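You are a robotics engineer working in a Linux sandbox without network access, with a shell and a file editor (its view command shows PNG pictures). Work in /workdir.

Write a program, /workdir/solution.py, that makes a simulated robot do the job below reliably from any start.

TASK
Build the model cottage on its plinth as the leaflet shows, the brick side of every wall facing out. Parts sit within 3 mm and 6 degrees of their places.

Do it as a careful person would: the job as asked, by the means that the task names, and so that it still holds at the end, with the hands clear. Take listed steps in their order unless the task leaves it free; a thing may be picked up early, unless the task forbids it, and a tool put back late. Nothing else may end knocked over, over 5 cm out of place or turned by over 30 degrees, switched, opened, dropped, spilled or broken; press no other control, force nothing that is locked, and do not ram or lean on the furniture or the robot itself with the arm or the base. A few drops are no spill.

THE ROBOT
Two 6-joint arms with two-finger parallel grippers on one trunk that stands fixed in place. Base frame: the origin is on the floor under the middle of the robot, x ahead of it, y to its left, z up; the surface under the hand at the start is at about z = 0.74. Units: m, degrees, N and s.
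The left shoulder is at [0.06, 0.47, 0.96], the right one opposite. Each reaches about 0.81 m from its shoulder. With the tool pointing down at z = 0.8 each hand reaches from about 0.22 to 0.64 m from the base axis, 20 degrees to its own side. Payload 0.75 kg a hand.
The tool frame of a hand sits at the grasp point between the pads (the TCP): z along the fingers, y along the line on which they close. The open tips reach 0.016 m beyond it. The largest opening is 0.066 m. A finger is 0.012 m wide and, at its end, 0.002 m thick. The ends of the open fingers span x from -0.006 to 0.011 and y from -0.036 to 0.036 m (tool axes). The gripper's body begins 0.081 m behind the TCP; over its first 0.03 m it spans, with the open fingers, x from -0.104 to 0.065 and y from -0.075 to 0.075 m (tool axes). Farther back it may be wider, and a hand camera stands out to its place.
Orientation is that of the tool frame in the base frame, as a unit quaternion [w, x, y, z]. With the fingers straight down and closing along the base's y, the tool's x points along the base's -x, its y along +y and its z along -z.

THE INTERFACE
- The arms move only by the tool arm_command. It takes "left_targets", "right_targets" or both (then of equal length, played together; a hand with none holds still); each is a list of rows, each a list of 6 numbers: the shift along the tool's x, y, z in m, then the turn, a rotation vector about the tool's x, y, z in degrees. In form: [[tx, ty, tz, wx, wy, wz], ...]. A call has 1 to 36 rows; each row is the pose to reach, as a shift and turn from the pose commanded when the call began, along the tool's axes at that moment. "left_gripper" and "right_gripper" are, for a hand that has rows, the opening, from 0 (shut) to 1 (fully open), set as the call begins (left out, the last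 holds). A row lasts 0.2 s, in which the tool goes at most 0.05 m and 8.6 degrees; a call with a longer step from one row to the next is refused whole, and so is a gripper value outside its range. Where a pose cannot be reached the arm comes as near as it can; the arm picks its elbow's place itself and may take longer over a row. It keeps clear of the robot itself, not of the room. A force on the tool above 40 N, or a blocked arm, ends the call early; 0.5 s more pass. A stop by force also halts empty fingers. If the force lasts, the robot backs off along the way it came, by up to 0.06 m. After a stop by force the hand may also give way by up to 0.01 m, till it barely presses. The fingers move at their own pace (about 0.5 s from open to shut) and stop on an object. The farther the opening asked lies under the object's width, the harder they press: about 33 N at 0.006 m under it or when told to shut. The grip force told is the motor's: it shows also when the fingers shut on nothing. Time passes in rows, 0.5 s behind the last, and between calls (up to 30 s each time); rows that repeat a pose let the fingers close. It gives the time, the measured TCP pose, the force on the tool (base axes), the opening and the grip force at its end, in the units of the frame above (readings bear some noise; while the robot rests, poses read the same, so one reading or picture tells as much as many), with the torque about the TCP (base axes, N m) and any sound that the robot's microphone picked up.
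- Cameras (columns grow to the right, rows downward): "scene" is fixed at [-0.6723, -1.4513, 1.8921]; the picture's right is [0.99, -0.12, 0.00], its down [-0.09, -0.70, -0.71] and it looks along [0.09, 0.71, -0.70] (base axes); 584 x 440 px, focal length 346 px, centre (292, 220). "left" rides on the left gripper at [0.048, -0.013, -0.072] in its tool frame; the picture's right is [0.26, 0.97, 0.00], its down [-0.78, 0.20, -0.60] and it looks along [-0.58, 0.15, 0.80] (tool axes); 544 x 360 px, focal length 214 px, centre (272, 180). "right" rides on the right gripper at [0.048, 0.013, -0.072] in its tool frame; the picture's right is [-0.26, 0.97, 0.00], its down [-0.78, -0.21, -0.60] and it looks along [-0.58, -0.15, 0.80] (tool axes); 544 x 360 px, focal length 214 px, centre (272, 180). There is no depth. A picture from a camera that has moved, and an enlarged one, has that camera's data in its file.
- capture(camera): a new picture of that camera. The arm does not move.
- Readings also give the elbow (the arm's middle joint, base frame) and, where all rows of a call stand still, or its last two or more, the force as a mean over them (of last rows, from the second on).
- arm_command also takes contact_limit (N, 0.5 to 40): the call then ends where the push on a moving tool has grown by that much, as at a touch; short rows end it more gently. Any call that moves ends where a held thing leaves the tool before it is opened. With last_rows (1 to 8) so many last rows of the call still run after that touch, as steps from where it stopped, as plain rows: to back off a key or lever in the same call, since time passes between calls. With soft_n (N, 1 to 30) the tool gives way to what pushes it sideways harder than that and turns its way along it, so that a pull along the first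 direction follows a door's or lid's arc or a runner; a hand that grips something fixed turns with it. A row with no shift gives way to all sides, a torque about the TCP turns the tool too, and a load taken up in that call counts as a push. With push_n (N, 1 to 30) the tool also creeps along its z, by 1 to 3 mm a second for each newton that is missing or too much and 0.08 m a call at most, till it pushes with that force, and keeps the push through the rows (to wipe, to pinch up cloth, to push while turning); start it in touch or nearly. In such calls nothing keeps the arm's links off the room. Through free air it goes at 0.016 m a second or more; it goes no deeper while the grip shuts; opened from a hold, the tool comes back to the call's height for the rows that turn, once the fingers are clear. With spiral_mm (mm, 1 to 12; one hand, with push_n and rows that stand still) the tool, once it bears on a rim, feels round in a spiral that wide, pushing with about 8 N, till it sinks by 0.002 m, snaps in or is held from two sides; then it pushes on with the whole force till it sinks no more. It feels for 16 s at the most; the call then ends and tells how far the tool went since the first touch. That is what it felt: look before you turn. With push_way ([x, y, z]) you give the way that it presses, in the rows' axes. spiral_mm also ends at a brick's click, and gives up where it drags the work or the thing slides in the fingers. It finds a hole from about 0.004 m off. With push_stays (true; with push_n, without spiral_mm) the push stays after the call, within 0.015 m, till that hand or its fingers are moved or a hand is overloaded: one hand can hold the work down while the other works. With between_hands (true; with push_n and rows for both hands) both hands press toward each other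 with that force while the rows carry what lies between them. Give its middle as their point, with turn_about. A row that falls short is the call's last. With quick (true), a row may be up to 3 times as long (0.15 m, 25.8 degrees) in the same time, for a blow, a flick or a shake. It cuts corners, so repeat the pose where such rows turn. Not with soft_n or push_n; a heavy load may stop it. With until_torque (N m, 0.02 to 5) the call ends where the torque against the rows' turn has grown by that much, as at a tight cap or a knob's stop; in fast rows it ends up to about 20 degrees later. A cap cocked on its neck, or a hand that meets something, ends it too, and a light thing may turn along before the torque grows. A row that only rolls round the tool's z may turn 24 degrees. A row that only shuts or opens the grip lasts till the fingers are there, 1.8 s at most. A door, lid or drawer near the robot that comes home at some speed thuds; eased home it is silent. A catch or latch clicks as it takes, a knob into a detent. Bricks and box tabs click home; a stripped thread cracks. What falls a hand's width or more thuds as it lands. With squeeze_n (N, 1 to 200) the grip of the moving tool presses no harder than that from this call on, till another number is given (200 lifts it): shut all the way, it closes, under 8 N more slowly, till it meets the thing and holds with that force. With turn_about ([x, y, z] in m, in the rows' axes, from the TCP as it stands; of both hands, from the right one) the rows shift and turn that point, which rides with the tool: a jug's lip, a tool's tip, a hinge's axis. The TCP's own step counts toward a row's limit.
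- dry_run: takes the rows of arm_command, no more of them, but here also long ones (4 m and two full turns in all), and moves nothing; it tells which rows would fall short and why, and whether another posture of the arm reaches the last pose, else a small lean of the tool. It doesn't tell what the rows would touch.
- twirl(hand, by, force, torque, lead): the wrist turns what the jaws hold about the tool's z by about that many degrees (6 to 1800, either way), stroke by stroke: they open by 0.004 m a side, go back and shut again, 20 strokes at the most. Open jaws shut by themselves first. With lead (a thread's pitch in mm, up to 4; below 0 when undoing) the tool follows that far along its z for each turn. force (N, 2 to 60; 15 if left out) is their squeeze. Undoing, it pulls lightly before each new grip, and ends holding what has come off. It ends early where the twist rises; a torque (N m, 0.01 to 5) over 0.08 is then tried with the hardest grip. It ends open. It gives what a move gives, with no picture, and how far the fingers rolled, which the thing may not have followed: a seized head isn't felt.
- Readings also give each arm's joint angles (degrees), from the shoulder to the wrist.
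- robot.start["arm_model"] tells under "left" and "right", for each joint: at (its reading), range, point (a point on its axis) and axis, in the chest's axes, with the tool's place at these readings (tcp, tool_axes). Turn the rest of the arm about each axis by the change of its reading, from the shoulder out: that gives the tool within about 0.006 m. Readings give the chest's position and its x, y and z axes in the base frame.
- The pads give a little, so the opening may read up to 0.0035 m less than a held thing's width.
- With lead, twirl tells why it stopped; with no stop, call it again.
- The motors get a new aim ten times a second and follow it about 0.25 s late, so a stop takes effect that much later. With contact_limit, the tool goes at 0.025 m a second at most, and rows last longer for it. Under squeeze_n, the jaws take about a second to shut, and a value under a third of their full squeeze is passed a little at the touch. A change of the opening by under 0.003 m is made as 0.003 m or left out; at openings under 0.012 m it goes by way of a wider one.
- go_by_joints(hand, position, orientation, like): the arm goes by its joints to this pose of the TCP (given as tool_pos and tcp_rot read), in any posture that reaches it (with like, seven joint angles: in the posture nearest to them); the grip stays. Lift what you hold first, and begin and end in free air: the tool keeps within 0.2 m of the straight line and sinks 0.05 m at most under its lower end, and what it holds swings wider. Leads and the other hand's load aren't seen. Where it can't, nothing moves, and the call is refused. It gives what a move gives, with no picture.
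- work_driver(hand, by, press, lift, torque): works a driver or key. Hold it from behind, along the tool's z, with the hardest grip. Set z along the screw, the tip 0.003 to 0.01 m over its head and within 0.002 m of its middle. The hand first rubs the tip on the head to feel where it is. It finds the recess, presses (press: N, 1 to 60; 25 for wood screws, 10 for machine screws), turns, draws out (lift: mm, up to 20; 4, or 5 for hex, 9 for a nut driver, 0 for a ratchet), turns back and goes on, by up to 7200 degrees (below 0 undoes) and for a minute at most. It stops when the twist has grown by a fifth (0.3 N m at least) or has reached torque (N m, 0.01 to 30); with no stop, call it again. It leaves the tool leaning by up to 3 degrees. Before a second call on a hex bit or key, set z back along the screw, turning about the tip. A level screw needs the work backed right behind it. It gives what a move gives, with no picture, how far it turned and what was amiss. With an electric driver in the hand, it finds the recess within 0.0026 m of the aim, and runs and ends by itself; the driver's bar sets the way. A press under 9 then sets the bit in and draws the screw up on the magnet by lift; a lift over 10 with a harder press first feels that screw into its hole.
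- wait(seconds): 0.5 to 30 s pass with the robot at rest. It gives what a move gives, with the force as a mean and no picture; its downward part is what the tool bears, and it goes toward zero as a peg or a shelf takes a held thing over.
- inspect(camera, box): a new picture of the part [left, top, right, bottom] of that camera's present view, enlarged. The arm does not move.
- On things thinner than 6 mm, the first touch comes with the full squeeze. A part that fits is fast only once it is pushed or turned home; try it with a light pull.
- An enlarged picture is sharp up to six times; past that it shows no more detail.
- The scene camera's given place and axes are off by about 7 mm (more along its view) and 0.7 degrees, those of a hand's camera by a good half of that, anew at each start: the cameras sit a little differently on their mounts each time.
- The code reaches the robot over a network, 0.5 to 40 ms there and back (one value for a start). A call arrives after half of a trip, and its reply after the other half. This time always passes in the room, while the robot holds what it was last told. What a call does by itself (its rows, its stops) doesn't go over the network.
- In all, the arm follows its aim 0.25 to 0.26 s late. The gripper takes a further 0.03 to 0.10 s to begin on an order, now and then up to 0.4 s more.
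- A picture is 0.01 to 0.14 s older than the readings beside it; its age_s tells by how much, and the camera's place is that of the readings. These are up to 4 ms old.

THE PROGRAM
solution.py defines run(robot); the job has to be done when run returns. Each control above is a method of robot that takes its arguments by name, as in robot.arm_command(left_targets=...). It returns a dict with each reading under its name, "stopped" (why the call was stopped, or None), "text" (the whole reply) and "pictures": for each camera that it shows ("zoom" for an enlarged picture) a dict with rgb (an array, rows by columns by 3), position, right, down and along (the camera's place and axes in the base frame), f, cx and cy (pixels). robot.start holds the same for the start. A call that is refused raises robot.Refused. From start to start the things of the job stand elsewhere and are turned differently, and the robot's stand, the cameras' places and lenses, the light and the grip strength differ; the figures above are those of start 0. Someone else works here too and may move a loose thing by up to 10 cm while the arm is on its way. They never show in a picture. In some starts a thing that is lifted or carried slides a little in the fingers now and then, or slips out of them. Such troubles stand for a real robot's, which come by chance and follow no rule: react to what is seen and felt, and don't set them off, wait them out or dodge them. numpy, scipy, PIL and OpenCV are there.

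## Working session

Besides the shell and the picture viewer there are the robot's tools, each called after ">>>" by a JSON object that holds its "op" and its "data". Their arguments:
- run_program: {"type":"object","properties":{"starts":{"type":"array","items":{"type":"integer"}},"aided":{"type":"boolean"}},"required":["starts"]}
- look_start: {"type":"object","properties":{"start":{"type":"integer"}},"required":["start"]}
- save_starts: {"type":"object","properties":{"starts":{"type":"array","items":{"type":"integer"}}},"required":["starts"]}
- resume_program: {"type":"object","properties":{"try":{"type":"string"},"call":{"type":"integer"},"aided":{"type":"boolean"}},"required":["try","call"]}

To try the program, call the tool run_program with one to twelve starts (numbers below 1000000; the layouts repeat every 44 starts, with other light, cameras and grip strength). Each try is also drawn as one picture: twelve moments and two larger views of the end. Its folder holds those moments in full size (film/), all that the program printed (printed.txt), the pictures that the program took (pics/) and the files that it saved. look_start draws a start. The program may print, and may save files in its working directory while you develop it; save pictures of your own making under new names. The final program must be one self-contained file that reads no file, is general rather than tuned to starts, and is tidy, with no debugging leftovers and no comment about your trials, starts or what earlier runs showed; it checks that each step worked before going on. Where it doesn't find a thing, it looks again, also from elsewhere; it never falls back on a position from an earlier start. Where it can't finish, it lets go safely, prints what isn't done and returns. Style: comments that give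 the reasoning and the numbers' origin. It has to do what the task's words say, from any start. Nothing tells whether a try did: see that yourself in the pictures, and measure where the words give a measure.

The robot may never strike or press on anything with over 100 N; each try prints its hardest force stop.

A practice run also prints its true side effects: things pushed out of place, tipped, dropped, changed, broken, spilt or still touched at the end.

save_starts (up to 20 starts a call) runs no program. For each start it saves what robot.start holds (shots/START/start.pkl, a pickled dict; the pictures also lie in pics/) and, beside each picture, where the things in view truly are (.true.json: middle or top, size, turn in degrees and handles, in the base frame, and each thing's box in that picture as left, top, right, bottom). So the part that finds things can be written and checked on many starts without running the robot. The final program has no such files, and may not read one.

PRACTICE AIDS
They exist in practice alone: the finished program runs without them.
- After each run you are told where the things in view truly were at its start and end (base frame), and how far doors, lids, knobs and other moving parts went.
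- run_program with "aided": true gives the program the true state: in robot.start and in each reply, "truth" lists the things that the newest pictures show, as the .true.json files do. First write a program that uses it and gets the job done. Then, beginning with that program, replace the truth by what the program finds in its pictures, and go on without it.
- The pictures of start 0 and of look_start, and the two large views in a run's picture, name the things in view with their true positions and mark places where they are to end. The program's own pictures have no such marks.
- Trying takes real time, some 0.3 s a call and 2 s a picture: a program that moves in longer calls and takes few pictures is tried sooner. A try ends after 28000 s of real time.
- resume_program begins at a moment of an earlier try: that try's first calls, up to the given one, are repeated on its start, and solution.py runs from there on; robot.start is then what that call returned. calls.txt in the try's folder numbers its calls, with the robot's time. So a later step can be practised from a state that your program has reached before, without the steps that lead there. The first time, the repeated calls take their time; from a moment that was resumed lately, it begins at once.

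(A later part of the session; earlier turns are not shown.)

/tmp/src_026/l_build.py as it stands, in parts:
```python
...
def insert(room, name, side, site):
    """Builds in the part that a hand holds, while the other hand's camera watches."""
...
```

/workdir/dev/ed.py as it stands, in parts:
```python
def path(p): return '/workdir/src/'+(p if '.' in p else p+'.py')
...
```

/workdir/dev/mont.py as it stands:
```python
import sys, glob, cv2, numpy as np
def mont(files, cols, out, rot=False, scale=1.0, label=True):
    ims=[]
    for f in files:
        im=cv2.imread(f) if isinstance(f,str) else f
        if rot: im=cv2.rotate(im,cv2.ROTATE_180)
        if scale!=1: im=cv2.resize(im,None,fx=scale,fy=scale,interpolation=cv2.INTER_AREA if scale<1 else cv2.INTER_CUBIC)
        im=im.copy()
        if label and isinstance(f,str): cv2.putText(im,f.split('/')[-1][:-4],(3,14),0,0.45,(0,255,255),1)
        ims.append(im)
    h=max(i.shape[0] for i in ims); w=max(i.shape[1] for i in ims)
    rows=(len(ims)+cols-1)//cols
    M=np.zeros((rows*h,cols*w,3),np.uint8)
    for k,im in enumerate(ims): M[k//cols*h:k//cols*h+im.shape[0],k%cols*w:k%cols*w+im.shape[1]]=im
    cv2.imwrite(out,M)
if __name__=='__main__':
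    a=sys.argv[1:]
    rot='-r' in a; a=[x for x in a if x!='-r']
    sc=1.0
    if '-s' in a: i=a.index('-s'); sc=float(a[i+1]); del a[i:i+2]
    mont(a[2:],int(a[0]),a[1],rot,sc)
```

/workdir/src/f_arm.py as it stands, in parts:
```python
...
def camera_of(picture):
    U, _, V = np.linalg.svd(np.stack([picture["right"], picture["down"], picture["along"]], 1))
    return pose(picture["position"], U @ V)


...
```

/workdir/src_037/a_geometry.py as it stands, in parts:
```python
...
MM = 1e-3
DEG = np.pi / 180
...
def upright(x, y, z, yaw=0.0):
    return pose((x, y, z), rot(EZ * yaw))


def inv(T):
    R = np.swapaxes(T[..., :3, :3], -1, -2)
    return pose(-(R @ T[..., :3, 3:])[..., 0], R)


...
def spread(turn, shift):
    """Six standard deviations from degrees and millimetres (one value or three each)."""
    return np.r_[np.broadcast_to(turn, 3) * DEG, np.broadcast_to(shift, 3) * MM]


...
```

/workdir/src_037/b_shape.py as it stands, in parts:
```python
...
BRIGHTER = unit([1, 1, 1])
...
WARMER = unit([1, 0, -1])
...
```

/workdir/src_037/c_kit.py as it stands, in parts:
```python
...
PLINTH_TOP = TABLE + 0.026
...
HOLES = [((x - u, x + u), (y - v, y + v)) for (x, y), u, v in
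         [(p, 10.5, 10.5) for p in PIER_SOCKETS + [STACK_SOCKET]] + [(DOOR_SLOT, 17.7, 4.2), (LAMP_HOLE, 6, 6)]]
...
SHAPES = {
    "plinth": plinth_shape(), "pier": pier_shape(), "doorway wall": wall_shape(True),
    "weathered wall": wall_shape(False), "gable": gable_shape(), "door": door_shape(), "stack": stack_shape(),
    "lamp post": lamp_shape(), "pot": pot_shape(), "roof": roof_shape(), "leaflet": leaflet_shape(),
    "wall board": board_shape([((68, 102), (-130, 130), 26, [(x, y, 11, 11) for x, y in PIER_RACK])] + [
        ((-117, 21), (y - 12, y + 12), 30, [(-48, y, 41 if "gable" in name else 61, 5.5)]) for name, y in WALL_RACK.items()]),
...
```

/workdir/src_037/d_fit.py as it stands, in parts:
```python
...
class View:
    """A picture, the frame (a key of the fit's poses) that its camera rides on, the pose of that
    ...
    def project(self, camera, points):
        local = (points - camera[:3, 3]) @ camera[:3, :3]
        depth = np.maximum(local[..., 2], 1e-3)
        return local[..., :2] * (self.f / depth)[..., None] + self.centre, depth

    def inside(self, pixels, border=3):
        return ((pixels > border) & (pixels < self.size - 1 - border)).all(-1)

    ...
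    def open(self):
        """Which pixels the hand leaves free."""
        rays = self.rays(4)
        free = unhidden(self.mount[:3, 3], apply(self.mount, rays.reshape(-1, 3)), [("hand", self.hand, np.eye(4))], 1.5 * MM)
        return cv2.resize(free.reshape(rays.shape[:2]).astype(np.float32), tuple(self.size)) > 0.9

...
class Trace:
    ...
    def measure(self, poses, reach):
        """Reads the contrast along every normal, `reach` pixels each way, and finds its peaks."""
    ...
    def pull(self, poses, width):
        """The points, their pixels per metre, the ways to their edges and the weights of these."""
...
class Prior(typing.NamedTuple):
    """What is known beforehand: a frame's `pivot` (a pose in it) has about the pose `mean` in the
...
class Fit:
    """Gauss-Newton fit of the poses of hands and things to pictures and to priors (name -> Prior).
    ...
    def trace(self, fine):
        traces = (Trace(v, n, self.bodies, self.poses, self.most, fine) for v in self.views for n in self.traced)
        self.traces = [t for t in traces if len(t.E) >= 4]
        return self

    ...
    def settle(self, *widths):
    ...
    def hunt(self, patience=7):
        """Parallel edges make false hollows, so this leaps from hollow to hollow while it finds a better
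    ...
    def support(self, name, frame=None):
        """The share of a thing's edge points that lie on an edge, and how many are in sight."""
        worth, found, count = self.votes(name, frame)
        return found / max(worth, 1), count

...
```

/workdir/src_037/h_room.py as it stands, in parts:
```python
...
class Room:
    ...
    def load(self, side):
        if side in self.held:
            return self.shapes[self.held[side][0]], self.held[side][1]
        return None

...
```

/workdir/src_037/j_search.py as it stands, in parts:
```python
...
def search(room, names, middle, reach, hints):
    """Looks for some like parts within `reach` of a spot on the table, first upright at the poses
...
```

View /tmp/m.png

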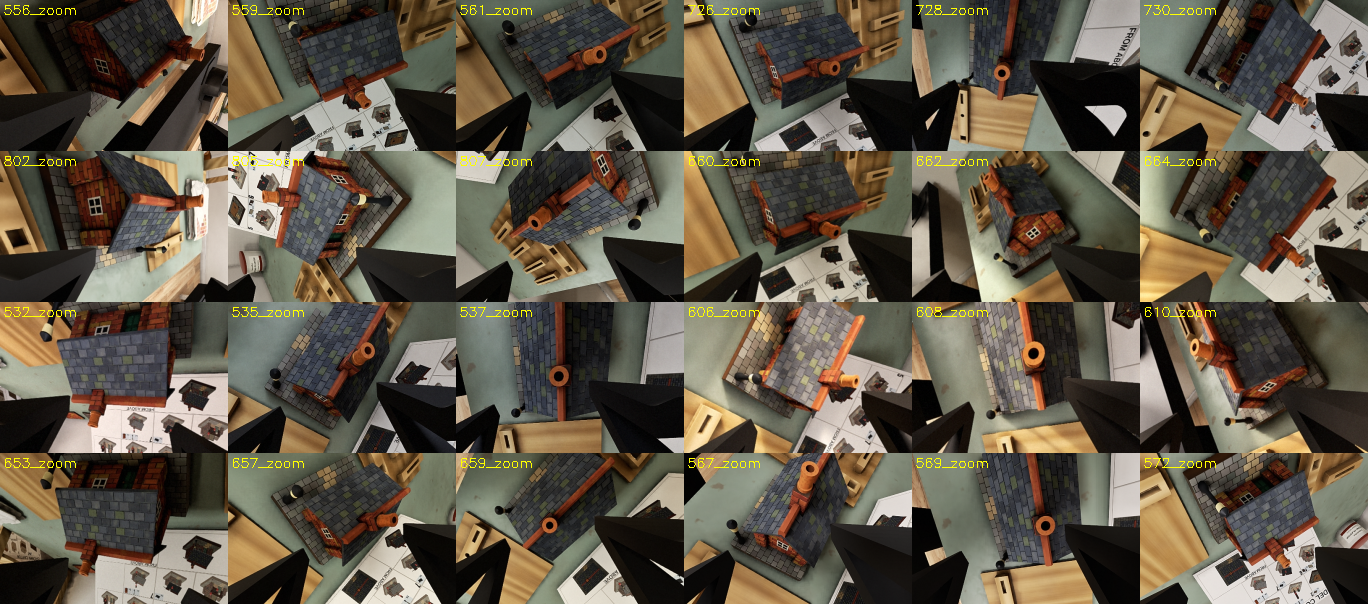

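```bash
cd /workdir; cat src/d_fit.py
```

```text
from b_shape import *  # DEV

# ----------------------------------------------------------------------------
# Fitting poses to the edges in pictures
# ----------------------------------------------------------------------------
HAND_SLACK = spread(0.4, 2)     # what calibration leaves of a hand's error
SEEN, SURE = 0.48, 0.58         # a right fit mostly has more support than these; one in a false hollow lies between


class View:
    """A picture, the frame (a key of the fit's poses) that its camera rides on, the pose of that
    frame as the arm told it, and the shape of the hand in it."""

    def __init__(self, picture, frame, tool, mount, hand):
        self.frame, self.tool, self.mount, self.hand = frame, tool, mount, hand
        self.slack = HAND_SLACK
        self.rgb = np.asarray(picture["rgb"])
        self.f = picture["f"]
        self.centre = np.array([picture["cx"], picture["cy"]]) - 0.5    # pixel middles count
        self.size = np.array(self.rgb.shape[1::-1])
        # Logarithms make contrasts independent of the light; the floor keeps grain in the dark down.
        floor = 4 + 0.08 * float(self.rgb.mean())
        self.log = np.log(cv2.GaussianBlur(self.rgb.astype(np.float32), (0, 0), 0.7) + floor)

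    def kept(self):
        """Gives the picture a frame of its own, so that the arm may move on."""
        self.frame = id(self)
        return self

    def camera(self, poses):
        return poses[self.frame] @ self.mount

    def project(self, camera, points):
        local = (points - camera[:3, 3]) @ camera[:3, :3]
        depth = np.maximum(local[..., 2], 1e-3)
        return local[..., :2] * (self.f / depth)[..., None] + self.centre, depth

    def inside(self, pixels, border=3):
        return ((pixels > border) & (pixels < self.size - 1 - border)).all(-1)

    def rays(self, step):
        """Sight lines of depth 1 through the middles of blocks of pixels (camera's axes)."""
        blocks = np.dstack(np.meshgrid(*(np.arange(n // step) for n in self.size)))
        return np.dstack([((blocks + 0.5) * step - 0.5 - self.centre) / self.f, np.ones(blocks.shape[:2])])

    def open(self):
        """Which pixels the hand leaves free."""
        rays = self.rays(4)
        free = unhidden(self.mount[:3, 3], apply(self.mount, rays.reshape(-1, 3)), [("hand", self.hand, np.eye(4))], 1.5 * MM)
        return cv2.resize(free.reshape(rays.shape[:2]).astype(np.float32), tuple(self.size)) > 0.9

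    def gradient(self, camera, points, normals):
        """How a point's picture moves along its normal when the point moves (px per m)."""
        local = (points - camera[:3, 3]) @ camera[:3, :3]
        slope = -(normals * local[:, :2]).sum(1) / local[:, 2]
        return (np.c_[normals, slope] * (self.f / local[:, 2])[:, None]) @ camera[:3, :3].T


def unhidden(eyes, points, bodies, grow, owner=None):
    """Which points none of the bodies [(name, shape, pose)] hides. They count as grown by so
    much, as their places are unsure; not so the one that the points lie on."""
    free = np.ones(len(points), bool)
    for name, shape, T in bodies if len(points) else ():
        back = inv(T)
        local_eyes, local = apply(back, eyes), apply(back, points)
        if shape.bounds.entry(local_eyes, local, max(grow, 0)).min() < 1 or shape.bounds.outside(local_eyes).min() < 0.01:
            for solid in shape.solids:
                free &= solid.entry(local_eyes, local, -0.4 * MM if name == owner else grow) == 1
    return free


def edge_points(shape, eye, sharpness):
    """The edge points that face an eye (shape's axes): place, way, marked side, tone; and their worth,
    which is less along a foreshortened edge. Fine edges count where a millimetre on their face covers
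    enough of the picture (`sharpness`: focal length). Any first few of the points are a fair sample."""
    E = shape.edges
    distance = np.linalg.norm(eye - E[:, 0], axis=1)
    sight = (eye - E[:, 0]) / distance[:, None]
    facing = np.maximum((sight * E[:, 4]).sum(1), (sight * E[:, 5]).sum(1))
    flat = (E[:, 4] == E[:, 5]).all(1)
    across = np.abs((cross(sight, E[:, 1]) * E[:, 2]).sum(1))
    keep = facing > np.where(flat, 0.15, 0.0)      # a pattern seen at under 9 degrees is a blur
    keep &= ~shape.fine | (sharpness * across * MM / distance > 0.5)
    keep &= ~shape.fine | (E[:, 3] != BRICKIER).any(1) | (across > 0.45)     # aslant, bricks hide their joints
    found, kept, fine = [E[:, :4]], [keep], [shape.fine]
    for z, radius, slope in shape.rounds:      # the outline of bodies turned about z
        c = (radius + slope * (eye[2] - z)) / max(np.hypot(eye[0], eye[1]), 1e-6)
        for sign in (-1, 1):
            angle = np.arctan2(eye[1], eye[0]) + sign * np.arccos(np.clip(c, -1, 1))
            out = np.c_[np.cos(angle), np.sin(angle), 0 * angle]
            found.append(np.stack([out * radius[:, None] + z[:, None] * EZ, unit(out * slope + EZ), -out, 0 * out], 1))
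            kept, fine = kept + [np.abs(c) < 0.95], fine + [np.zeros(len(c), bool)]
    E, keep, fine = map(np.concatenate, (found, kept, fine))
    worth = np.maximum(np.linalg.norm(cross(unit(eye - E[:, 0]), E[:, 1]), axis=1), 0.3) * np.where(fine, 0.7, 1)
    order = np.argsort(np.arange(len(E)) * GOLDEN % 1 * (1 + fine))
    return E[order[keep[order]]], worth[order[keep[order]]]


class Trace:
    """The edge points of one thing in one view, and the contrast across each of them."""

    def __init__(self, view, name, bodies, poses, most, fine):
        self.view, self.name = view, name
        camera, T = view.camera(poses), poses[name]
        E, worth = edge_points(bodies[name], apply(inv(T), camera[:3, 3]), view.f * fine)
        points = apply(T, E[:, 0])
        chosen = np.flatnonzero(view.inside(view.project(camera, points)[0]))[:3 * most]
        about = [(n, shape, poses[n]) for n, shape in {**bodies, view.frame: view.hand}.items() if shape]
        chosen = chosen[unhidden(camera[:3, 3], points[chosen], about, 1.2 * MM, name)][:most]
        self.E, self.worth = E[chosen], worth[chosen]

    def lay(self, poses):
        """Pixels of the points, and the unit normals there toward the marked side."""
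        view, T = self.view, poses[self.name]
        camera = view.camera(poses)
        pixels, ahead, aside = (view.project(camera, apply(T, self.E[:, 0] + d))[0]
                                for d in (0, self.E[:, 1] * 1e-4, self.E[:, 2] * 1e-4))
        normals = unit(ahead - pixels)[:, ::-1] * [1, -1]
        return pixels, normals * np.where((normals * (aside - pixels)).sum(1) < 0, -1, 1)[:, None]

    def measure(self, poses, reach):
        """Reads the contrast along every normal, `reach` pixels each way, and finds its peaks."""
        self.pixels, self.normals = self.lay(poses)
        steps = np.arange(-reach - 2, reach + 3)
        line = self.pixels[:, None] + steps[:, None] * self.normals[:, None]
        along = (self.normals[:, ::-1] * [1, -1])[:, None]
        profile = sum(cv2.remap(self.view.log, (line + k * along).astype(np.float32), None, cv2.INTER_LINEAR,
                                borderMode=cv2.BORDER_REPLICATE) for k in (-1.5, 0, 1.5)) / 3
        change = profile[:, 2:] - profile[:, :-2]
        tone = self.E[:, 3]
        known = tone.any(1)[:, None]
        contrast = np.where(known, np.einsum("nsc,nc->ns", change, tone), 0.7 * np.linalg.norm(change, axis=2))
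        before, here, after = contrast[:, :-2], contrast[:, 1:-1], contrast[:, 2:]
        peak = (here >= before) & (here > after) & (here > 0.025)
        self.offsets = steps[2:-2] + np.where(peak, 0.5 * (before - after), 0) / np.where(
            peak, before + after - 2 * here, -1)
        # Strength saturates, so that a faint edge in the shade counts nearly like one in the sun;
        # a ripple beside a much stronger edge counts less.
        strongest = cv2.dilate(np.abs(here).astype(np.float32), np.ones((1, 7), np.uint8))
        self.strength = np.where(peak, here / (np.abs(here) + 0.06 + 0.25 * strongest) / 0.8, 0) * self.worth[:, None]

    def best_edges(self, moved, width):
        """For points that have moved so far along their normals (one row of them each): the way
        to the best edge within about `width` pixels, and its weight."""
        gaps = self.offsets[:, None] - moved[:, :, None]
        votes = self.strength[:, None] / (1 + (gaps / width) ** 2) ** 2
        best = votes.argmax(2)[:, :, None]
        return [np.take_along_axis(w, best, 2)[:, :, 0] for w in (gaps, votes)]

    def pull(self, poses, width):
        """The points, their pixels per metre, the ways to their edges and the weights of these."""
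        view = self.view
        camera = view.camera(poses)
        points = apply(poses[self.name], self.E[:, 0])
        moved = ((view.project(camera, points)[0] - self.pixels) * self.normals).sum(1)
        gap, weight = self.best_edges(moved[:, None], width)
        return points, view.gradient(camera, points, self.normals), gap[:, 0], weight[:, 0]


def skew(v):
    return np.array([[0, -v[2], v[1]], [v[2], 0, -v[0]], [-v[1], v[0], 0]])


def variance(gradient, width):
    """Neighbouring points err alike, so each counts as good to a pixel and 0.25 mm only."""
    return max(1.0, width / 2) ** 2 + (gradient ** 2).sum(1) * (0.25 * MM) ** 2


class Prior(typing.NamedTuple):
    """What is known beforehand: a frame's `pivot` (a pose in it) has about the pose `mean` in the
    `parent` frame, or in the base frame; `slack` gives six deviations along the pivot's axes."""
    mean: np.ndarray
    slack: np.ndarray
    parent: object = None
    pivot: np.ndarray = np.eye(4)


class Fit:
    """Gauss-Newton fit of the poses of hands and things to pictures and to priors (name -> Prior).
    A frame without a prior stays where it is. bodies: name -> shape."""

    def __init__(self, views, poses, priors, bodies, traced, most=250):
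        self.views, self.poses, self.priors, self.bodies = views, dict(poses), priors, bodies
        self.traced, self.most = traced, most
        self.slot = {name: slice(6 * i, 6 * i + 6) for i, name in enumerate(priors)}
        self.traces, self.cov = [], None

    def branch(self):
        twin = copy.copy(self)
        twin.poses, twin.traces = dict(self.poses), [copy.copy(trace) for trace in self.traces]
        return twin

    def trace(self, fine):
        traces = (Trace(v, n, self.bodies, self.poses, self.most, fine) for v in self.views for n in self.traced)
        self.traces = [t for t in traces if len(t.E) >= 4]
        return self

    def lever(self, name, point):
        """The change at a point that rides on a frame, for a change of all the poses."""
        J = np.zeros((6, 6 * len(self.slot)))
        if name in self.slot:
            J[:, self.slot[name]] = np.eye(6)
            J[3:, self.slot[name]][:, :3] = -skew(point - self.poses[name][:3, 3])
        return J

    def prior_terms(self):
        """The priors as equations J change = r, in standard deviations."""
        is_at = np.array([self.poses[name] @ prior.pivot for name, prior in self.priors.items()])
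        due = np.array([self.poses.get(prior.parent, np.eye(4)) @ prior.mean for prior in self.priors.values()])
        J = np.array([self.lever(name, T[:3, 3]) - self.lever(prior.parent, T[:3, 3])
                      for (name, prior), T in zip(self.priors.items(), is_at)])
        W = np.zeros((len(J), 6, 6))
        W[:, :3, :3] = W[:, 3:, 3:] = np.swapaxes(due[:, :3, :3], 1, 2)
        W /= np.array([prior.slack for prior in self.priors.values()])[:, :, None]
        return np.concatenate(W @ J), (W @ change_to(is_at, due)[:, :, None]).ravel()

    def jacobian(self, trace, points, gradient):
        J = np.zeros((len(points), 6 * len(self.slot)))
        for frame, sign in ((trace.name, 1), (trace.view.frame, -1)):
            if frame in self.slot:
                J[:, self.slot[frame]] += sign * np.c_[cross(points - self.poses[frame][:3, 3], gradient), gradient]
        return J

    def move(self, change):
        for name, slot in self.slot.items():
            self.poses[name] = nudged(self.poses[name], change[slot])
        return self

    def settle(self, *widths):
        for width in widths:
            for trace in self.traces:
                trace.measure(self.poses, int(2 * width + 3))
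            for _ in range(3):
                J, r = self.prior_terms()
                H, g = J.T @ J, J.T @ r
                for trace in self.traces:
                    points, gradient, gap, weight = trace.pull(self.poses, width)
                    J, weight = self.jacobian(trace, points, gradient), weight / variance(gradient, width)
                    H, g = H + J.T @ (J * weight[:, None]), g + J.T @ (weight * gap)
                self.cov = np.linalg.inv(H)
                self.move(self.cov @ g)
        return self

    def leaps(self, share, scale, starts=150, count=3):
        """The best few unlike changes found by settling from many starts at once, on contrasts that are read
        but once. Each start draws a `share` of the frames anew; so do its heirs, if it has done well."""
        if not self.traces:
            return [np.zeros(6 * len(self.slot))]
        P, r = self.prior_terms()

        def redrawn(changes, share):
            anew = np.repeat(RANDOM.random((starts, len(self.slot))) < share, 6, 1) * (np.arange(starts) > 0)[:, None]
            draws = RANDOM.normal(size=changes.shape) * RANDOM.uniform(0.3, scale, (starts, 1))
            return np.linalg.solve(P, np.where(anew, draws + r, changes @ P.T).T).T

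        changes, terms = redrawn(np.zeros((starts, len(r))), share), []
        for trace in self.traces:
            points = apply(self.poses[trace.name], trace.E[:, 0])
            gradient = trace.view.gradient(trace.view.camera(self.poses), points, trace.lay(self.poses)[1])
            J = self.jacobian(trace, points, gradient)
            reach = int(min(60, np.percentile(np.abs(J @ changes.T), 98) + 5))
            trace.measure(self.poses, reach)
            steps, used = np.arange(-reach - 5, reach + 6), np.flatnonzero(J.any(0))
            tables = {width: trace.best_edges(steps + np.zeros((len(J), 1)), width) for width in (5, 2)}
            terms.append((J[:, used], used, gradient, steps, tables))
        results = []
        for _ in range(2):
            for width in (5, 5, 5, 2, 2, 2):
                misses = r - changes @ P.T
                H, g, score = P.T @ P + np.zeros((starts, 1, 1)), misses @ P, -0.5 * (misses ** 2).sum(1)
                for J, used, gradient, steps, tables in terms:
                    moved = changes[:, used] @ J.T
                    at = np.arange(len(J)), np.clip(np.rint(moved).astype(int) - steps[0], 0, len(steps) - 1)
                    gaps, votes = (table[at] for table in tables[width])
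                    weight = votes / variance(gradient, width)
                    H[:, used[:, None], used] += (weight @ (J[:, :, None] * J[:, None]).reshape(len(J), -1)).reshape(starts, len(used), -1)
                    g[:, used] += (weight * (gaps + steps[at[1]] - moved)) @ J
                    score += votes.sum(1)
                changes = changes + np.linalg.solve(H, g[:, :, None])[:, :, 0]
            results.append((changes, score))
            changes = redrawn(changes[np.argsort(-score)[np.arange(starts) % 10]], 0.4)
        changes, score = map(np.concatenate, zip(*results))
        shifts, chosen = [changes[:, used] @ J.T for J, used, *_ in terms], []
        for i in np.argsort(-score)[:starts]:
            if len(chosen) < count and all(max(np.abs(s[i] - s[k]).mean() for s in shifts) > 2.5 for k in chosen):
                chosen.append(i)
        return changes[chosen]

    def hunt(self, patience=7):
        """Parallel edges make false hollows, so this leaps from hollow to hollow while it finds a better
        one, and farther and farther while some view speaks against the first traced thing."""
        best, merit = self, -np.inf
        for k in range(patience):
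            start = best.branch().trace(fine=False)
            fit = max((start.branch().move(change).settle(3).trace(fine=True).settle(2.5, 1.5)
                       for change in start.leaps(0.5 if k else 1, 1.6 + 0.2 * k)), key=Fit.merit)
            gain = fit.merit() - merit
            best, merit = (fit, fit.merit()) if gain > 0 else (best, merit)
            if gain < 0.005 and (best.weakest(self.traced[0]) > SURE or best.support(self.traced[0])[0] < 0.8 * SEEN):
                break
        return best

    def weakest(self, name):
        """A thing's least support in the views that show a fair part of it."""
        return min([s for s, n in (self.support(name, view.frame) for view in self.views) if n >= 25], default=1)

    def votes(self, name=None, frame=None):
        """What the edge points (of one thing, in one view) are worth, what they have found, and their number."""
        traces = [t for t in self.traces if name in (None, t.name) and frame in (None, t.view.frame)]
        return (sum(t.worth.sum() for t in traces), sum(t.pull(self.poses, 1.8)[3].sum() for t in traces),
                sum(len(t.E) for t in traces))

    def merit(self):
        """The support of all things, less what the fit costs against the priors."""
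        worth, found, _ = self.votes()
        return (found - 0.5 * (self.prior_terms()[1] ** 2).sum()) / (worth + 10)

    def support(self, name, frame=None):
        """The share of a thing's edge points that lie on an edge, and how many are in sight."""
        worth, found, count = self.votes(name, frame)
        return found / max(worth, 1), count

    def doubt(self, name, other, point):
        """The largest standard deviation of one thing's place against another's, at a point."""
        J = (self.lever(name, point) - self.lever(other, point))[3:]
        return np.sqrt(np.linalg.eigvalsh(J @ self.cov @ J.T).max())
```

```bash
cd /workdir/dev; cat ../runs/037_start258/pics/$(ls ../runs/037_start258/pics | grep json | sed -n 8p); ls ../runs/037_start258/pics | grep png | head -24 | tr '\n' ' '; cat > v1.py <<'E'
import sys,glob,json,collections,pickle; sys.path[:0]=['/workdir/dev','/workdir/src']
from g_plinth import *
from PIL import Image
PL={252:(429,60,-92),255:(434,-105,-91),256:(546,-27,-96),257:(531,-93,-90),258:(442,-4,-90),262:(440,15,-90),263:(437,-94,-100),240:(435,2,-85)}
out=[]
for s,(x,y,a) in PL.items():
    files=sorted(glob.glob(f'/workdir/runs/037_start{s}/pics/*.png'))[3:22]
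    for f in files:
        j=json.load(open(f[:-4]+'.json'))
        if 'scene' in f: continue
        pic=dict(j); pic['rgb']=np.asarray(Image.open(f).convert('RGB'))
        try: cam=camera_of(pic)
        except KeyError: print(j); raise
        v=View(pic,'h',cam,np.eye(4),None)
        v.hand=None
        G=upright(x*MM,y*MM,PLINTH_TOP,a*DEG)
        best=None
        for k in range(1):
            fit=Fit([v],{'h':cam,'plinth':G},{'h':Prior(cam,spread(3,6))},{'plinth':SHAPES['plinth']},['plinth'],2000)
            try: fit=fit.hunt(4)
            except Exception as e: continue
            best=fit
        if best is None: continue
        sup,n=best.support('plinth')
        print(s,f[-14:],round(sup,2),n,flush=True)
        if sup>0.6 and n>400: out.append((f,inv(best.poses['plinth'])@best.poses['h']))
pickle.dump(out,open('plinth_views.pkl','wb'))
E
OMP_NUM_THREADS=1 timeout 500 python v1.py | tail -30
```

```text
{"position": [0.2514, 0.0669, 1.0993], "right": [0.5546, 0.8079, 0.1992], "down": [0.434, -0.4851, 0.7591], "along": [0.71, -0.3347, -0.6197], "f": 478.1, "cx": 326.8, "cy": 402.5, "age_s": 0.027}000_left.png 000_right.png 000_scene.png 006_zoom.png 009_zoom.png 012_zoom.png 015_zoom.png 017_zoom.png 020_zoom.png 023_zoom.png 025_zoom.png 030_zoom.png 032_zoom.png 035_zoom.png 038_zoom.png 042_zoom.png 044_zoom.png 047_zoom.png 049_zoom.png 053_zoom.png 057_zoom.png 060_zoom.png 064_zoom.png 068_zoom.png 263 s/027_zoom.png 0.76 356
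263 s/030_zoom.png 0.78 620
263 s/033_zoom.png 0.71 722
263 s/035_zoom.png 0.78 722
263 s/038_zoom.png 0.77 640
263 s/040_zoom.png 0.75 649
263 s/043_zoom.png 0.79 673
263 s/046_zoom.png 0.77 670
263 s/050_zoom.png 0.77 27
263 s/052_zoom.png 0.77 26
263 s/056_zoom.png 0.61 322
240 s/006_zoom.png 0.67 537
240 s/009_zoom.png 0.68 689
240 s/011_zoom.png 0.67 722
240 s/013_zoom.png 0.73 656
240 s/016_zoom.png 0.75 683
240 s/018_zoom.png 0.75 611
240 s/021_zoom.png 0.76 683
240 s/023_zoom.png 0.72 683
240 s/027_zoom.png 0.77 354
240 s/030_zoom.png 0.78 714
240 s/033_zoom.png 0.74 683
240 s/036_zoom.png 0.76 555
240 s/038_zoom.png 0.51 557
240 s/042_zoom.png 0.78 636
240 s/044_zoom.png 0.74 640
240 s/047_zoom.png 0.76 640
240 s/051_zoom.png 0.45 329
240 s/054_zoom.png 0.0 0
240 s/058_zoom.png 0.6 44
```

```bash
cd /workdir/dev; cat > v2.py <<'E'
import sys,glob,json,collections,pickle; sys.path[:0]=['/workdir/dev','/workdir/src']
from g_plinth import *
from PIL import Image
V=pickle.load(open('plinth_views.pkl','rb')); print(len(V))
R=collections.defaultdict(list); tops=[]
xs,ys=np.meshgrid(np.arange(-112,112,0.2),np.arange(93,-93,-0.2)); P=np.dstack([xs,ys,0*xs])*MM
for f,cam in V:
    pic=json.load(open(f[:-4]+'.json')); pic['rgb']=np.asarray(Image.open(f).convert('RGB'))
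    v=View(pic,'h',cam,np.eye(4),None)
    fit=Fit([v],{'h':cam,'plinth':np.eye(4)},{'h':Prior(cam,spread(3,6))},{'plinth':SHAPES['plinth']},['plinth'],2000).trace(True).settle(1.5,1.5)
    t=fit.traces[0]; t.measure(fit.poses,10)
    pts,grad,gap,w=t.pull(fit.poses,5)
    for E,g,d,ww in zip(t.E,grad,gap,w):
        p=E[0]/MM
        if abs(p[2])>0.1 or abs(E[1,2])>0.1: continue
        ax=0 if abs(E[1,1])>0.9 else 1 if abs(E[1,0])>0.9 else None
        if ax is None or abs(g[ax])<1200 or ww<0.3: continue
        if (E[3]==BRIGHTER).all(): k=('cobble',ax,int(np.sign(E[2,ax])))
        elif (E[3]==WARMER).all(): k=('floor',ax,round(p[ax],1))
        elif (E[3]==-BRIGHTER).all(): k=('hole',ax,round(p[ax],1))
        else: k=('outline',ax,round(p[ax],1))
        R[k].append(d/g[ax]/MM)
    px=v.project(fit.poses['h'],P)[0].astype(np.float32)
    im=cv2.remap(v.rgb,px,None,cv2.INTER_LINEAR).astype(np.float32); ok=v.inside(px)
    im=im/im[ok].mean()*100; im[~ok]=np.nan
    if len(tops)<60: tops.append(im.astype(np.float16))
for k in sorted(R): print(k,len(R[k]),np.median(R[k]).round(2))
M=np.nan_to_num(np.nanmedian(np.array(tops),0).astype(np.float32)).clip(0,255).astype(np.uint8)[...,::-1].copy()
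for x,y in HOLES:
    c=lambda u,v:(int(round((u+112)/0.2)),int(round((93-v)/0.2)))
    cv2.rectangle(M,c(x[0],y[0]),c(x[1],y[1]),(0,255,0),1)
cv2.rectangle(M,c(-105,-86),c(105,86),(0,255,0),1)
cv2.imwrite('/tmp/top.png',M)
E
OMP_NUM_THREADS=1 timeout 550 python v2.py 2>&1 | tail -60
```

```text
115
('cobble', 0, -1) 5635 -0.17
('cobble', 0, 1) 5182 0.25
('cobble', 1, -1) 5936 -0.01
('cobble', 1, 1) 5870 -0.03
('floor', 0, -65.0) 786 -0.02
('floor', 0, 65.0) 615 -0.36
('floor', 1, -26.0) 1519 -0.57
('floor', 1, 64.0) 1260 0.02
('hole', 0, -75.5) 501 0.19
('hole', 0, -54.5) 530 -0.39
('hole', 0, -39.7) 56 0.48
('hole', 0, -4.3) 49 -0.56
('hole', 0, 19.5) 233 0.37
('hole', 0, 40.5) 219 -0.2
('hole', 0, 54.5) 441 0.62
('hole', 0, 75.5) 424 -0.09
('hole', 0, 82.5) 56 -0.09
('hole', 0, 94.5) 51 -0.61
('hole', 1, -74.0) 57 0.33
('hole', 1, -62.0) 66 0.31
('hole', 1, -36.5) 627 -0.27
('hole', 1, -22.6) 517 0.55
('hole', 1, -15.5) 662 -0.83
('hole', 1, -14.2) 515 -0.18
('hole', 1, 8.5) 325 0.0
('hole', 1, 29.5) 313 -0.86
('hole', 1, 53.5) 547 0.46
('hole', 1, 74.5) 481 -0.12
('outline', 0, -105.0) 1648 -0.12
('outline', 0, 105.0) 1414 0.13
('outline', 1, -86.0) 2405 0.28
('outline', 1, 86.0) 1916 0.09
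```

View /tmp/top.png

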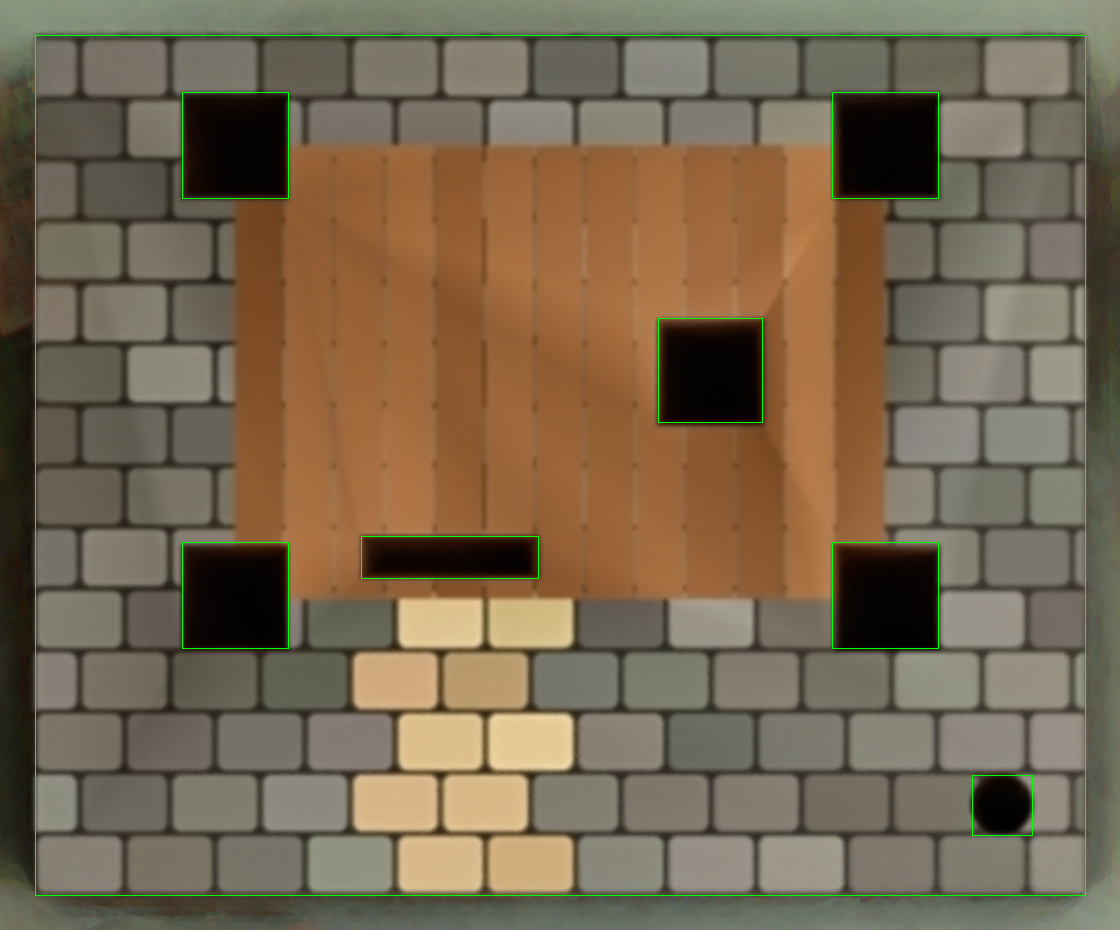

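```bash
cd /workdir; cat src/k_survey.py; grep -h "judge" runs/035_start157/log.txt | head -8
```

```text
from j_search import *  # DEV

# ----------------------------------------------------------------------------
# Getting to know the arms' errors and where things are, and finding them again after a trouble
# ----------------------------------------------------------------------------
AHEAD = upright(0.46, 0, PLINTH_TOP)        # the middle of what both arms reach


@contextlib.contextmanager
def keeping_high(room):
    """While things may lie where they are not known to, the hands stay over them all."""
    if "plinth" in room.places:
        room.go_home()
    room.shapes["unknown"], room.places["unknown"] = UNKNOWN, np.eye(4)
    try:
        yield
    finally:
        del room.places["unknown"]


def calibrate_arms(room):
    """The plinth serves as the target: each hand sights it from about eight unlike postures."""
    plinth, sightings = AHEAD, []
    top = level((-0.11, 0.11), (-0.09, 0.09), 0)

    def sight(arm, enlarge):
        nonlocal plinth
        view = arm.picture(apply(plinth, top * enlarge))
        fits = [sight_plinth(view, plinth, spread(3, 15))]
        if fits[0].support("plinth")[0] < 0.62:
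            fits += [sight_plinth(view, guess, spread(5, 25)) for guess in plinth_guesses(view)]
        fit = max(fits, key=lambda f: f.support("plinth")[0])
        support, count = fit.support("plinth")
        note("sight", arm.side, len(fits), round(support, 2), count)  # DEV
        if support > 0.58 and count > 100:      # wrong fits stay under 0.5
            seen = inv(view.tool @ view.mount) @ fit.poses["plinth"]
            sightings.append((arm.side, arm.reading, seen, fit.cov))
            plinth = plinth if len(sightings) > 1 else upright(*fit.poses["plinth"][:2, 3], PLINTH_TOP, yaw_of(fit.poses["plinth"]))
            plinth, misfits = calibrate(room.arms, sightings, plinth)
            note("   ", plinth[:3, 3], yaw_of(plinth) / DEG, misfits.round(1))  # DEV

    room.go_home()
    for side in SIDES:
        def count():
            return sum(s[0] == side for s in sightings)

        for _ in range(6):      # steep, wide views until it is found
            if not count():
                aim = plinth[:3, 3] + RANDOM.normal(size=3) * (0.03, 0.06, 0) * (not sightings)
                Q, _, seen = room.viewpoints(side, aim + grid((-0.15, 0.15), (-0.2, 0.2), 0, 0.05), (0.34, 0.44),
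                                             room.bodies([OTHER[side]]), (55, 90))
                for arm in tour(room, side, Q[cheapest(0.1 * strain(Q) - seen.mean(1), 1)]):
                    sight(arm, 4)
        for _ in range(3):
            if 0 < count() < 7:
                Q, _, seen = room.viewpoints(side, apply(plinth, np.r_[0.8 * top, [0 * EZ]]), (0.25, 0.42),
                                             room.bodies([OTHER[side]]), (30, 90), 400, 0.03)
                Q, chosen = Q[seen.sum(1) >= 4], [s[1] + room.arms[side].offsets for s in sightings if s[0] == side]
                while len(chosen) < 8:
                    chosen.append(Q[np.linalg.norm((Q[:, None] - chosen) * [2, 2, 2, 1, 1.5, 0.6], axis=2).min(1).argmax()])
                for arm in tour(room, side, chosen[count():]):
                    sight(arm, 1.4 if count() < 2 else 1)
        room.go(side, HOME[side])
        if count() < 5:
            raise Trouble(f"the plinth is not found by the {side} camera")
    put(room, "plinth", plinth)
    room.first_plinth = plinth


def find_base(room, base, middle, yaws, riders):
    """Looks for a base round a spot, with the parts on it (name -> pose); tells whether it is there."""
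    views, tried = gather(room, np.r_[middle, TABLE] + grid((-0.18, 0.18), (-0.18, 0.18), 0.01, 0.045), 3), []
    template, top, brightness = (plinth_template(), PLINTH_TOP, 0.5) if base == "plinth" else (board_template(base), TABLE + 0.008, 0)
    for T in matches(views, template, [(*middle, top)], yaws, brightness):
        if len(tried) < 4 and all(apart(T, G)[0] > 0.03 or apart(T, G)[1] > 15 * DEG for G in tried):
            tried.append(T)
            trial = room.imagined()
            put(trial, base, shifted(T, -EZ * SHAPES[base].solids[0].corners[:, 2].max()))
            for name in riders:
                put(trial, name, trial.places[base] @ riders[name], base)
            fit = measure(trial, views, base, spread((0.05, 0.05, 2), (5, 5, 0.2)), [*riders] + ["plinth"] * (base != "plinth"))
            support = np.mean([support for support, count in map(fit.support, (base, *riders)) if count])
            note(base, round(support, 2), fit.poses[base][:3, 3])  # DEV
            if support > SEEN:
                room.__dict__.update(trial.__dict__)
                adopt(room, fit, base)
                return True
    return False


def find_board(room, board):
    """The boards lie at the two sides of the plinth; the one with the walls is looked for on the left first."""
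    ways = np.array([0.28, -0.28] * 2) * (1 if board == "wall board" else -1)
    if not any(find_base(room, board, room.places["plinth"][:2, 3] + (0, way), np.arange(0, 360, 3) * DEG, RACKS[board]) for way in ways):
        raise Trouble(f"the {board} is not found")


def find_again(room, base):
    """For a base that has been moved."""
    T = room.places[base]
    riders = {name: inv(T) @ room.places[name] for name in room.bases if room.bases[name] == base}
    if not find_base(room, base, T[:2, 3], yaw_of(T) + np.arange(-45, 46, 3) * DEG, riders):
        raise Trouble(f"the {base} is not where it was")


def find_leaflet(room):
    """The leaflet stands 0.2 m behind the middle of the kit, and leaves the hands little room there."""
    guesses = [room.places["outskirts"] @ upright(0.2, y, 0, -90 * DEG) for y in (0, -0.03, 0.03, -0.06, 0.06)]
    trial = room.imagined()
    put(trial, "leaflet", guesses[0])
    views = gather(trial, apply(guesses[0], SHAPES["leaflet"].edges[::3, 0] + (0, -0.01, 0.01)), 3, surround(trial, "leaflet", 0.07))
    fit = recognise(trial, views, "leaflet", spread((0.5, 0.3, 2), (12, 8, 1)), BASES, guesses)
    if not fit:
        raise Trouble("the leaflet is not found")
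    put(room, "leaflet", fit.poses["leaflet"])


def survey(room):
    """Finds what is not known yet of the arms' errors and the things that carry or bound the work."""
    if all(name in room.places for name in (*BASES, "leaflet")):
        return
    with keeping_high(room):
        if "plinth" not in room.places:
            calibrate_arms(room)
        for board in RACKS:
            if board not in room.places:
                find_board(room, board)
        if "leaflet" not in room.places:
            room.shapes["outskirts"] = OUTSKIRTS
            room.places["outskirts"] = pose(np.mean([room.places[board][:3, 3] for board in RACKS], 0))
            find_leaflet(room)


def free_sites(room, name):
    """The places on the plinth that are left for a part."""
    names, sites = next(step for step in STEPS if name in step[0])
    return [site for site in sites if all(apart(site, room.built[n])[0] > MM for n in names if n in room.built)]


def seat_of(room, name, T, sites, limit):
    """The one of some sites that a part at pose T sits at, within a share of the 3 mm and 6 degrees
    that are allowed; or None."""
    part = part_of(name)
    for site in (site @ turn for site in sites for turn in part.turns):
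        off = inv(room.places["plinth"] @ site) @ T
        distance = np.linalg.norm(apply(off, part.shape.middle) - part.shape.middle)
        angle = np.arccos(min(off[2, 2], 1)) if len(part.turns) > 4 else apart(np.eye(4), off)[1]
        if distance < limit * 3 * MM and angle < limit * 6 * DEG:
            return site
    return None


def judge(room, name, T, limit):
    """Counts a part at pose T as built if it sits at a site that is left for it; else as lying where it does."""
    base = room.bases.get(name)
    take_away(room, name)
    site = seat_of(room, name, T, free_sites(room, name), limit)
    note("judge", name, site is not None, min((change_to(room.places["plinth"] @ s @ t, T) / spread(1, 1) for s in free_sites(room, name) for t in part_of(name).turns), key=np.linalg.norm))  # DEV
    if site is None:
        put(room, name, T, base)
    else:
        put(room, name, room.places["plinth"] @ site, "plinth")
        room.built[name] = site
    return site is not None


def find_lost(room):
    """Searches for every part whose place is not known: where it was last, then round each base."""
    for names, _ in STEPS:
        names = [name for name in names if name in room.lost]
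        if not names:
            continue
        sites = free_sites(room, names[0])
        racks = [room.places[board] @ T for board in RACKS for name, T in RACKS[board].items() if kind_of(name) == kind_of(names[0])]
        racks = racks or [room.places["wall board"] @ site(x, y, 0, 26) for x, y in PIER_RACK]
        hints = racks + [room.places["plinth"] @ T for T in sites if room.lost[names[0]] is not None]
        # Piers that have fallen out of their rack lie up to 0.2 m from its middle.
        areas = [(T[:3, 3], 0.16) for T in map(room.lost.get, names) if T is not None] or [(np.mean(racks, 0)[:3, 3], 0.22)]
        with keeping_high(room):
            if not any(search(room, names, *area, hints) for area in areas + [(room.places[base][:3, 3], 0.25) for base in BASES]):
                raise Trouble(f"the {next(name for name in names if name in room.lost)} is not found")
        for name in names:
            judge(room, name, room.places[name], 0.75)


def pose_in(room, fit, name, base):
    return room.places[base] @ inv(fit.poses[base]) @ fit.poses[name]


def look_closely(room, name, base, limit):
    """Judges a part, or gives it up as lost, by close pictures from three sides; tells whether it is built in."""
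    views = gather(room, skin(room, name, count=60)[0], 3, surround(room, name, 0.025))
    fit = recognise(room, views, name, LOOSE_SLACK, dict.fromkeys([base] + neighbours(room, middle_of(room, name), [name])))
    if not fit:
        lose(room, name)
    return fit is not None and judge(room, name, pose_in(room, fit, name, base), limit)


def recheck(room, name, base, views):
    """Whether a part is still where it was. If the general views speak against that, close ones decide."""
    fit = measure(room, views, name, LOOSE_SLACK, [base])
    note_fit(room, fit, name)  # DEV
    (support, count), T = fit.support(name), pose_in(room, fit, name, base)
    if count < 40:      # hidden, and so out of harm's way
        return
    if support < SEEN or name in room.built and seat_of(room, name, T, [room.built[name]], 0.8) is None:
        look_closely(room, name, base, 0.9 if name in room.built else 0.75)
    elif name not in room.built:
        judge(room, name, T, 0.75)


def review(room, bases):
    """Looks whether the parts on and round some bases are still where they were."""
    with keeping_high(room):
        for base in bases:
            names = [name for name in NAMES if name in room.places and base == room.bases.get(name, min(
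                BASES, key=lambda b: np.linalg.norm(middle_of(room, b) - middle_of(room, name))))]
            views = gather(room, np.concatenate([skin(room, name, count=20)[0] for name in (base, *names)]), 4,
                           np.concatenate([surround(room, name) for name in (base, *names)]))
            fit = recognise(room, views, base, BASE_SLACK, [name for name in names if name in room.bases])
            if not fit:
                find_again(room, base)
                fit = measure(room, views, base, BASE_SLACK, [name for name in names if name in room.bases])
            adopt(room, fit, base)
            for view in views:
                view.tool, view.slack = fit.poses[view.frame], HAND_SLACK / 3
            # What is under a roof that sits right has been checked before, and cannot have got out.
            for name in names[::-1]:
                covered = "roof" in room.built and name in room.built and NAMES.index(name) < NAMES.index("roof")
                if not covered and name not in room.doubtful:
                    recheck(room, name, base, views)
[1037  171] judge pier 1 False [  -0.61    0.04    1.89 -100.11  134.19   -1.26]
[1037  171] judge pier 2 False [ -0.5   -0.07   1.34 -28.03 135.29   0.74]
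[1037  171] judge pier 3 False [ 64.21 -52.12  82.94  48.59  97.38  -4.97]
[1037  171] judge pier 4 False [ -0.04   0.35  76.77 160.13  48.33 -12.3 ]
[1096  176] judge door True [-0.15  0.24 -0.13  0.49  0.1   0.03]
[1155  182] judge stack True [ 0.08  0.12  0.98 -0.14 -0.49  0.37]
[1339  217] judge pier 3 True [ 0.06  0.24 -0.78 -0.46 -0.29 -0.15]
[1515  247] judge pier 1 True [-0.06  0.06  0.17  0.3   0.31  0.15]
```

```bash
cd /workdir; python - <<'E'
import glob,re,collections,numpy as np
D=collections.defaultdict(list)
for f in glob.glob('runs/03[2345]_start*/log.txt'):
    for l in open(f):
        m=re.search(r'judge (.*?) (True|False) \[(.*)\]',l)
        if m:
            v=np.array(m.group(3).split(),float)
            if len(v)==6 and np.abs(v[3:]).max()<5: D[re.sub(r' \d|first |second ','',m.group(1))].append(v)
for k,v in D.items(): print(k,len(v),np.median(v,0).round(2),np.std(v,0).round(2))
E
```

```text
door 17 [ 0.13  0.24 -0.1   0.12  0.16  0.02] [0.26 0.43 0.3  0.23 0.33 0.22]
stack 16 [ 0.13  0.18 -0.36 -0.16  0.11  0.34] [0.19 0.16 1.38 0.27 0.35 0.32]
pier 64 [ 0.01  0.2  -0.17 -0.36  0.22  0.16] [0.24 0.21 0.66 0.33 0.37 0.27]
gable 30 [-0.19  0.16 -0.12 -0.61  0.08  0.62] [0.39 0.28 0.3  0.76 0.76 0.37]
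doorway wall 15 [ 0.17  0.36  0.35 -0.34 -0.38  0.47] [0.32 0.42 0.15 0.85 0.51 0.47]
weathered wall 15 [ 0.03 -0.49 -0.02  0.25  0.02  0.05] [0.19 0.44 0.27 0.53 0.7  0.83]
roof 21 [ 0.01  0.26  0.1  -0.39 -0.36 -0.58] [0.23 0.22 0.26 0.54 1.57 0.34]
lamp post 15 [-0.08  0.16  0.   -0.04  0.19  0.05] [0.52 0.28 0.01 0.31 0.32 0.65]
pot 17 [ 0.4   0.35  0.02 -0.16  0.03  0.96] [0.42 0.28 0.14 0.69 0.88 0.4 ]
```

```bash
cd /workdir; python - <<'E'
import re
for s in (263,240,255):
    L=[l.split() for l in open(f'runs/037_start{s}/calls.txt') if l[0].isdigit()]
    print(s,len(L)); 
    print(' '.join((l[0]+':'+l[1].split('.')[0]) if i%20==0 else {'arm_command':'a','inspect':'I','capture':'C'}.get(l[3],'?') for i,l in enumerate(L) if i>=330))
E
head -3 runs/037_start263/calls.txt; ls runs/037_start263/pics | grep png | sed -n '190,330p' | sed 's/_zoom.png//' | tr '\n' ' '
```

```text
263 608
I a a I a a a a a a 341:1004 a I I a a a a a a a a a a I I a I a I 361:1069 a a a a a a I I a a a a a a a I I a a 381:1114 I a a a a a a a a a a I I a I a a a a 401:1162 I a a a a a I I a a I a a I a a a a a 421:1237 a a I I a a a a a a a a a a I a I a I 441:1279 a a a a I a I a I a I a I a I a I a I 461:1365 I a I a I a I a a a I I a a a a a a a 481:1409 a a I I a I a I a a a a I I a a a a a 501:1450 I a a I a a a a a a a a I I a I a a a 521:1501 a I I a a a a I I a a a I a a I a I a 541:1547 I a a a a a a a I I a I a a a a a I I 561:1592 a I a a a a a a a I I a a a a a a I I 581:1622 a a a I I a a a I I a a I I a a a a I 601:1657 I a a I a I a
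240 523
a a a a I I a a a I 341:1052 a a a a a a a I I a a a a a a I I a a 361:1096 a a I I a a I a a a a a a a a I I a I 381:1147 I a I I a I a a a a I I a a a a a I I 401:1176 a a I a a I a I a a I a I a a I a I a 421:1254 I a I a I a a I a a I a a I a I a I a 441:1312 I a a a a a a a I I a a a I I a a a a 461:1348 I a a I a a a a a a a I I a a a a a a 481:1383 a I I a a I a a a a a a a I I a I a a 501:1420 a a a I I a a I I a a a a I a a I a I 521:1466 I a
255 677
a a I I a a I a a a 341:1062 a a a a a I I a I a a a a a I I a a a 361:1105 a a a a a a a a I I a a a a a a a a a 381:1160 I I a I a I a I I a I a I a a a a a a 401:1201 a I I a a a a a I I a a I a a a a a a 421:1246 a a I I a I a I a a a a a a a a a I I 441:1304 I a a a a a a I I a a a a a I I a a I 461:1356 a a a a a a a I I a I a a a a a a a a 481:1397 I a a a I I a a I a a a a a a a a a I 501:1464 a I a a a a a I I a a a a I I a a I a 521:1505 a a a a a I I a a a a a a I I a a I a 541:1539 a a a a a I I a a a a I I a a I I a a 561:1580 I a a I a a I a a I a a I a I a I a a 581:1637 a I a a I a a I a a I a I a a I a I a 601:1709 a a I a a I a a I a I a I a a I a a a 621:1767 a a I I a I a a a a a I I a a a a I I 641:1812 a I a a a a a a a a I I a a a a a I I 661:1846 a I I a a a a I a a I a I a I a
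1 3.8 s arm_command
2 6.7 s arm_command
3 14.0 s arm_command
```

```bash
cd /workdir; python - <<'E'
import glob,sys
sys.path.insert(0,'dev')
from mont import mont
def pics(s,a,b):
    L=[l.split() for l in open(f'runs/037_start{s}/calls.txt') if l[0].isdigit()]
    I=[int(l[0]) for l in L if l[3] in('inspect','capture')]
    F=sorted(glob.glob(f'runs/037_start{s}/pics/*.png'))[3:]
    print(len(I),len(F))
    return [f for i,f in zip(I,F) if a<=i<=b],[i for i in I if a<=i<=b]
f,i=pics(263,405,470); print(i); mont(f[:20],5,'/tmp/m.png',scale=0.5)
E
```

```text
177 177
[408, 409, 412, 415, 424, 425, 436, 438, 440, 441, 446, 448, 450, 452, 454, 456, 458, 460, 462, 464, 466, 468]
```

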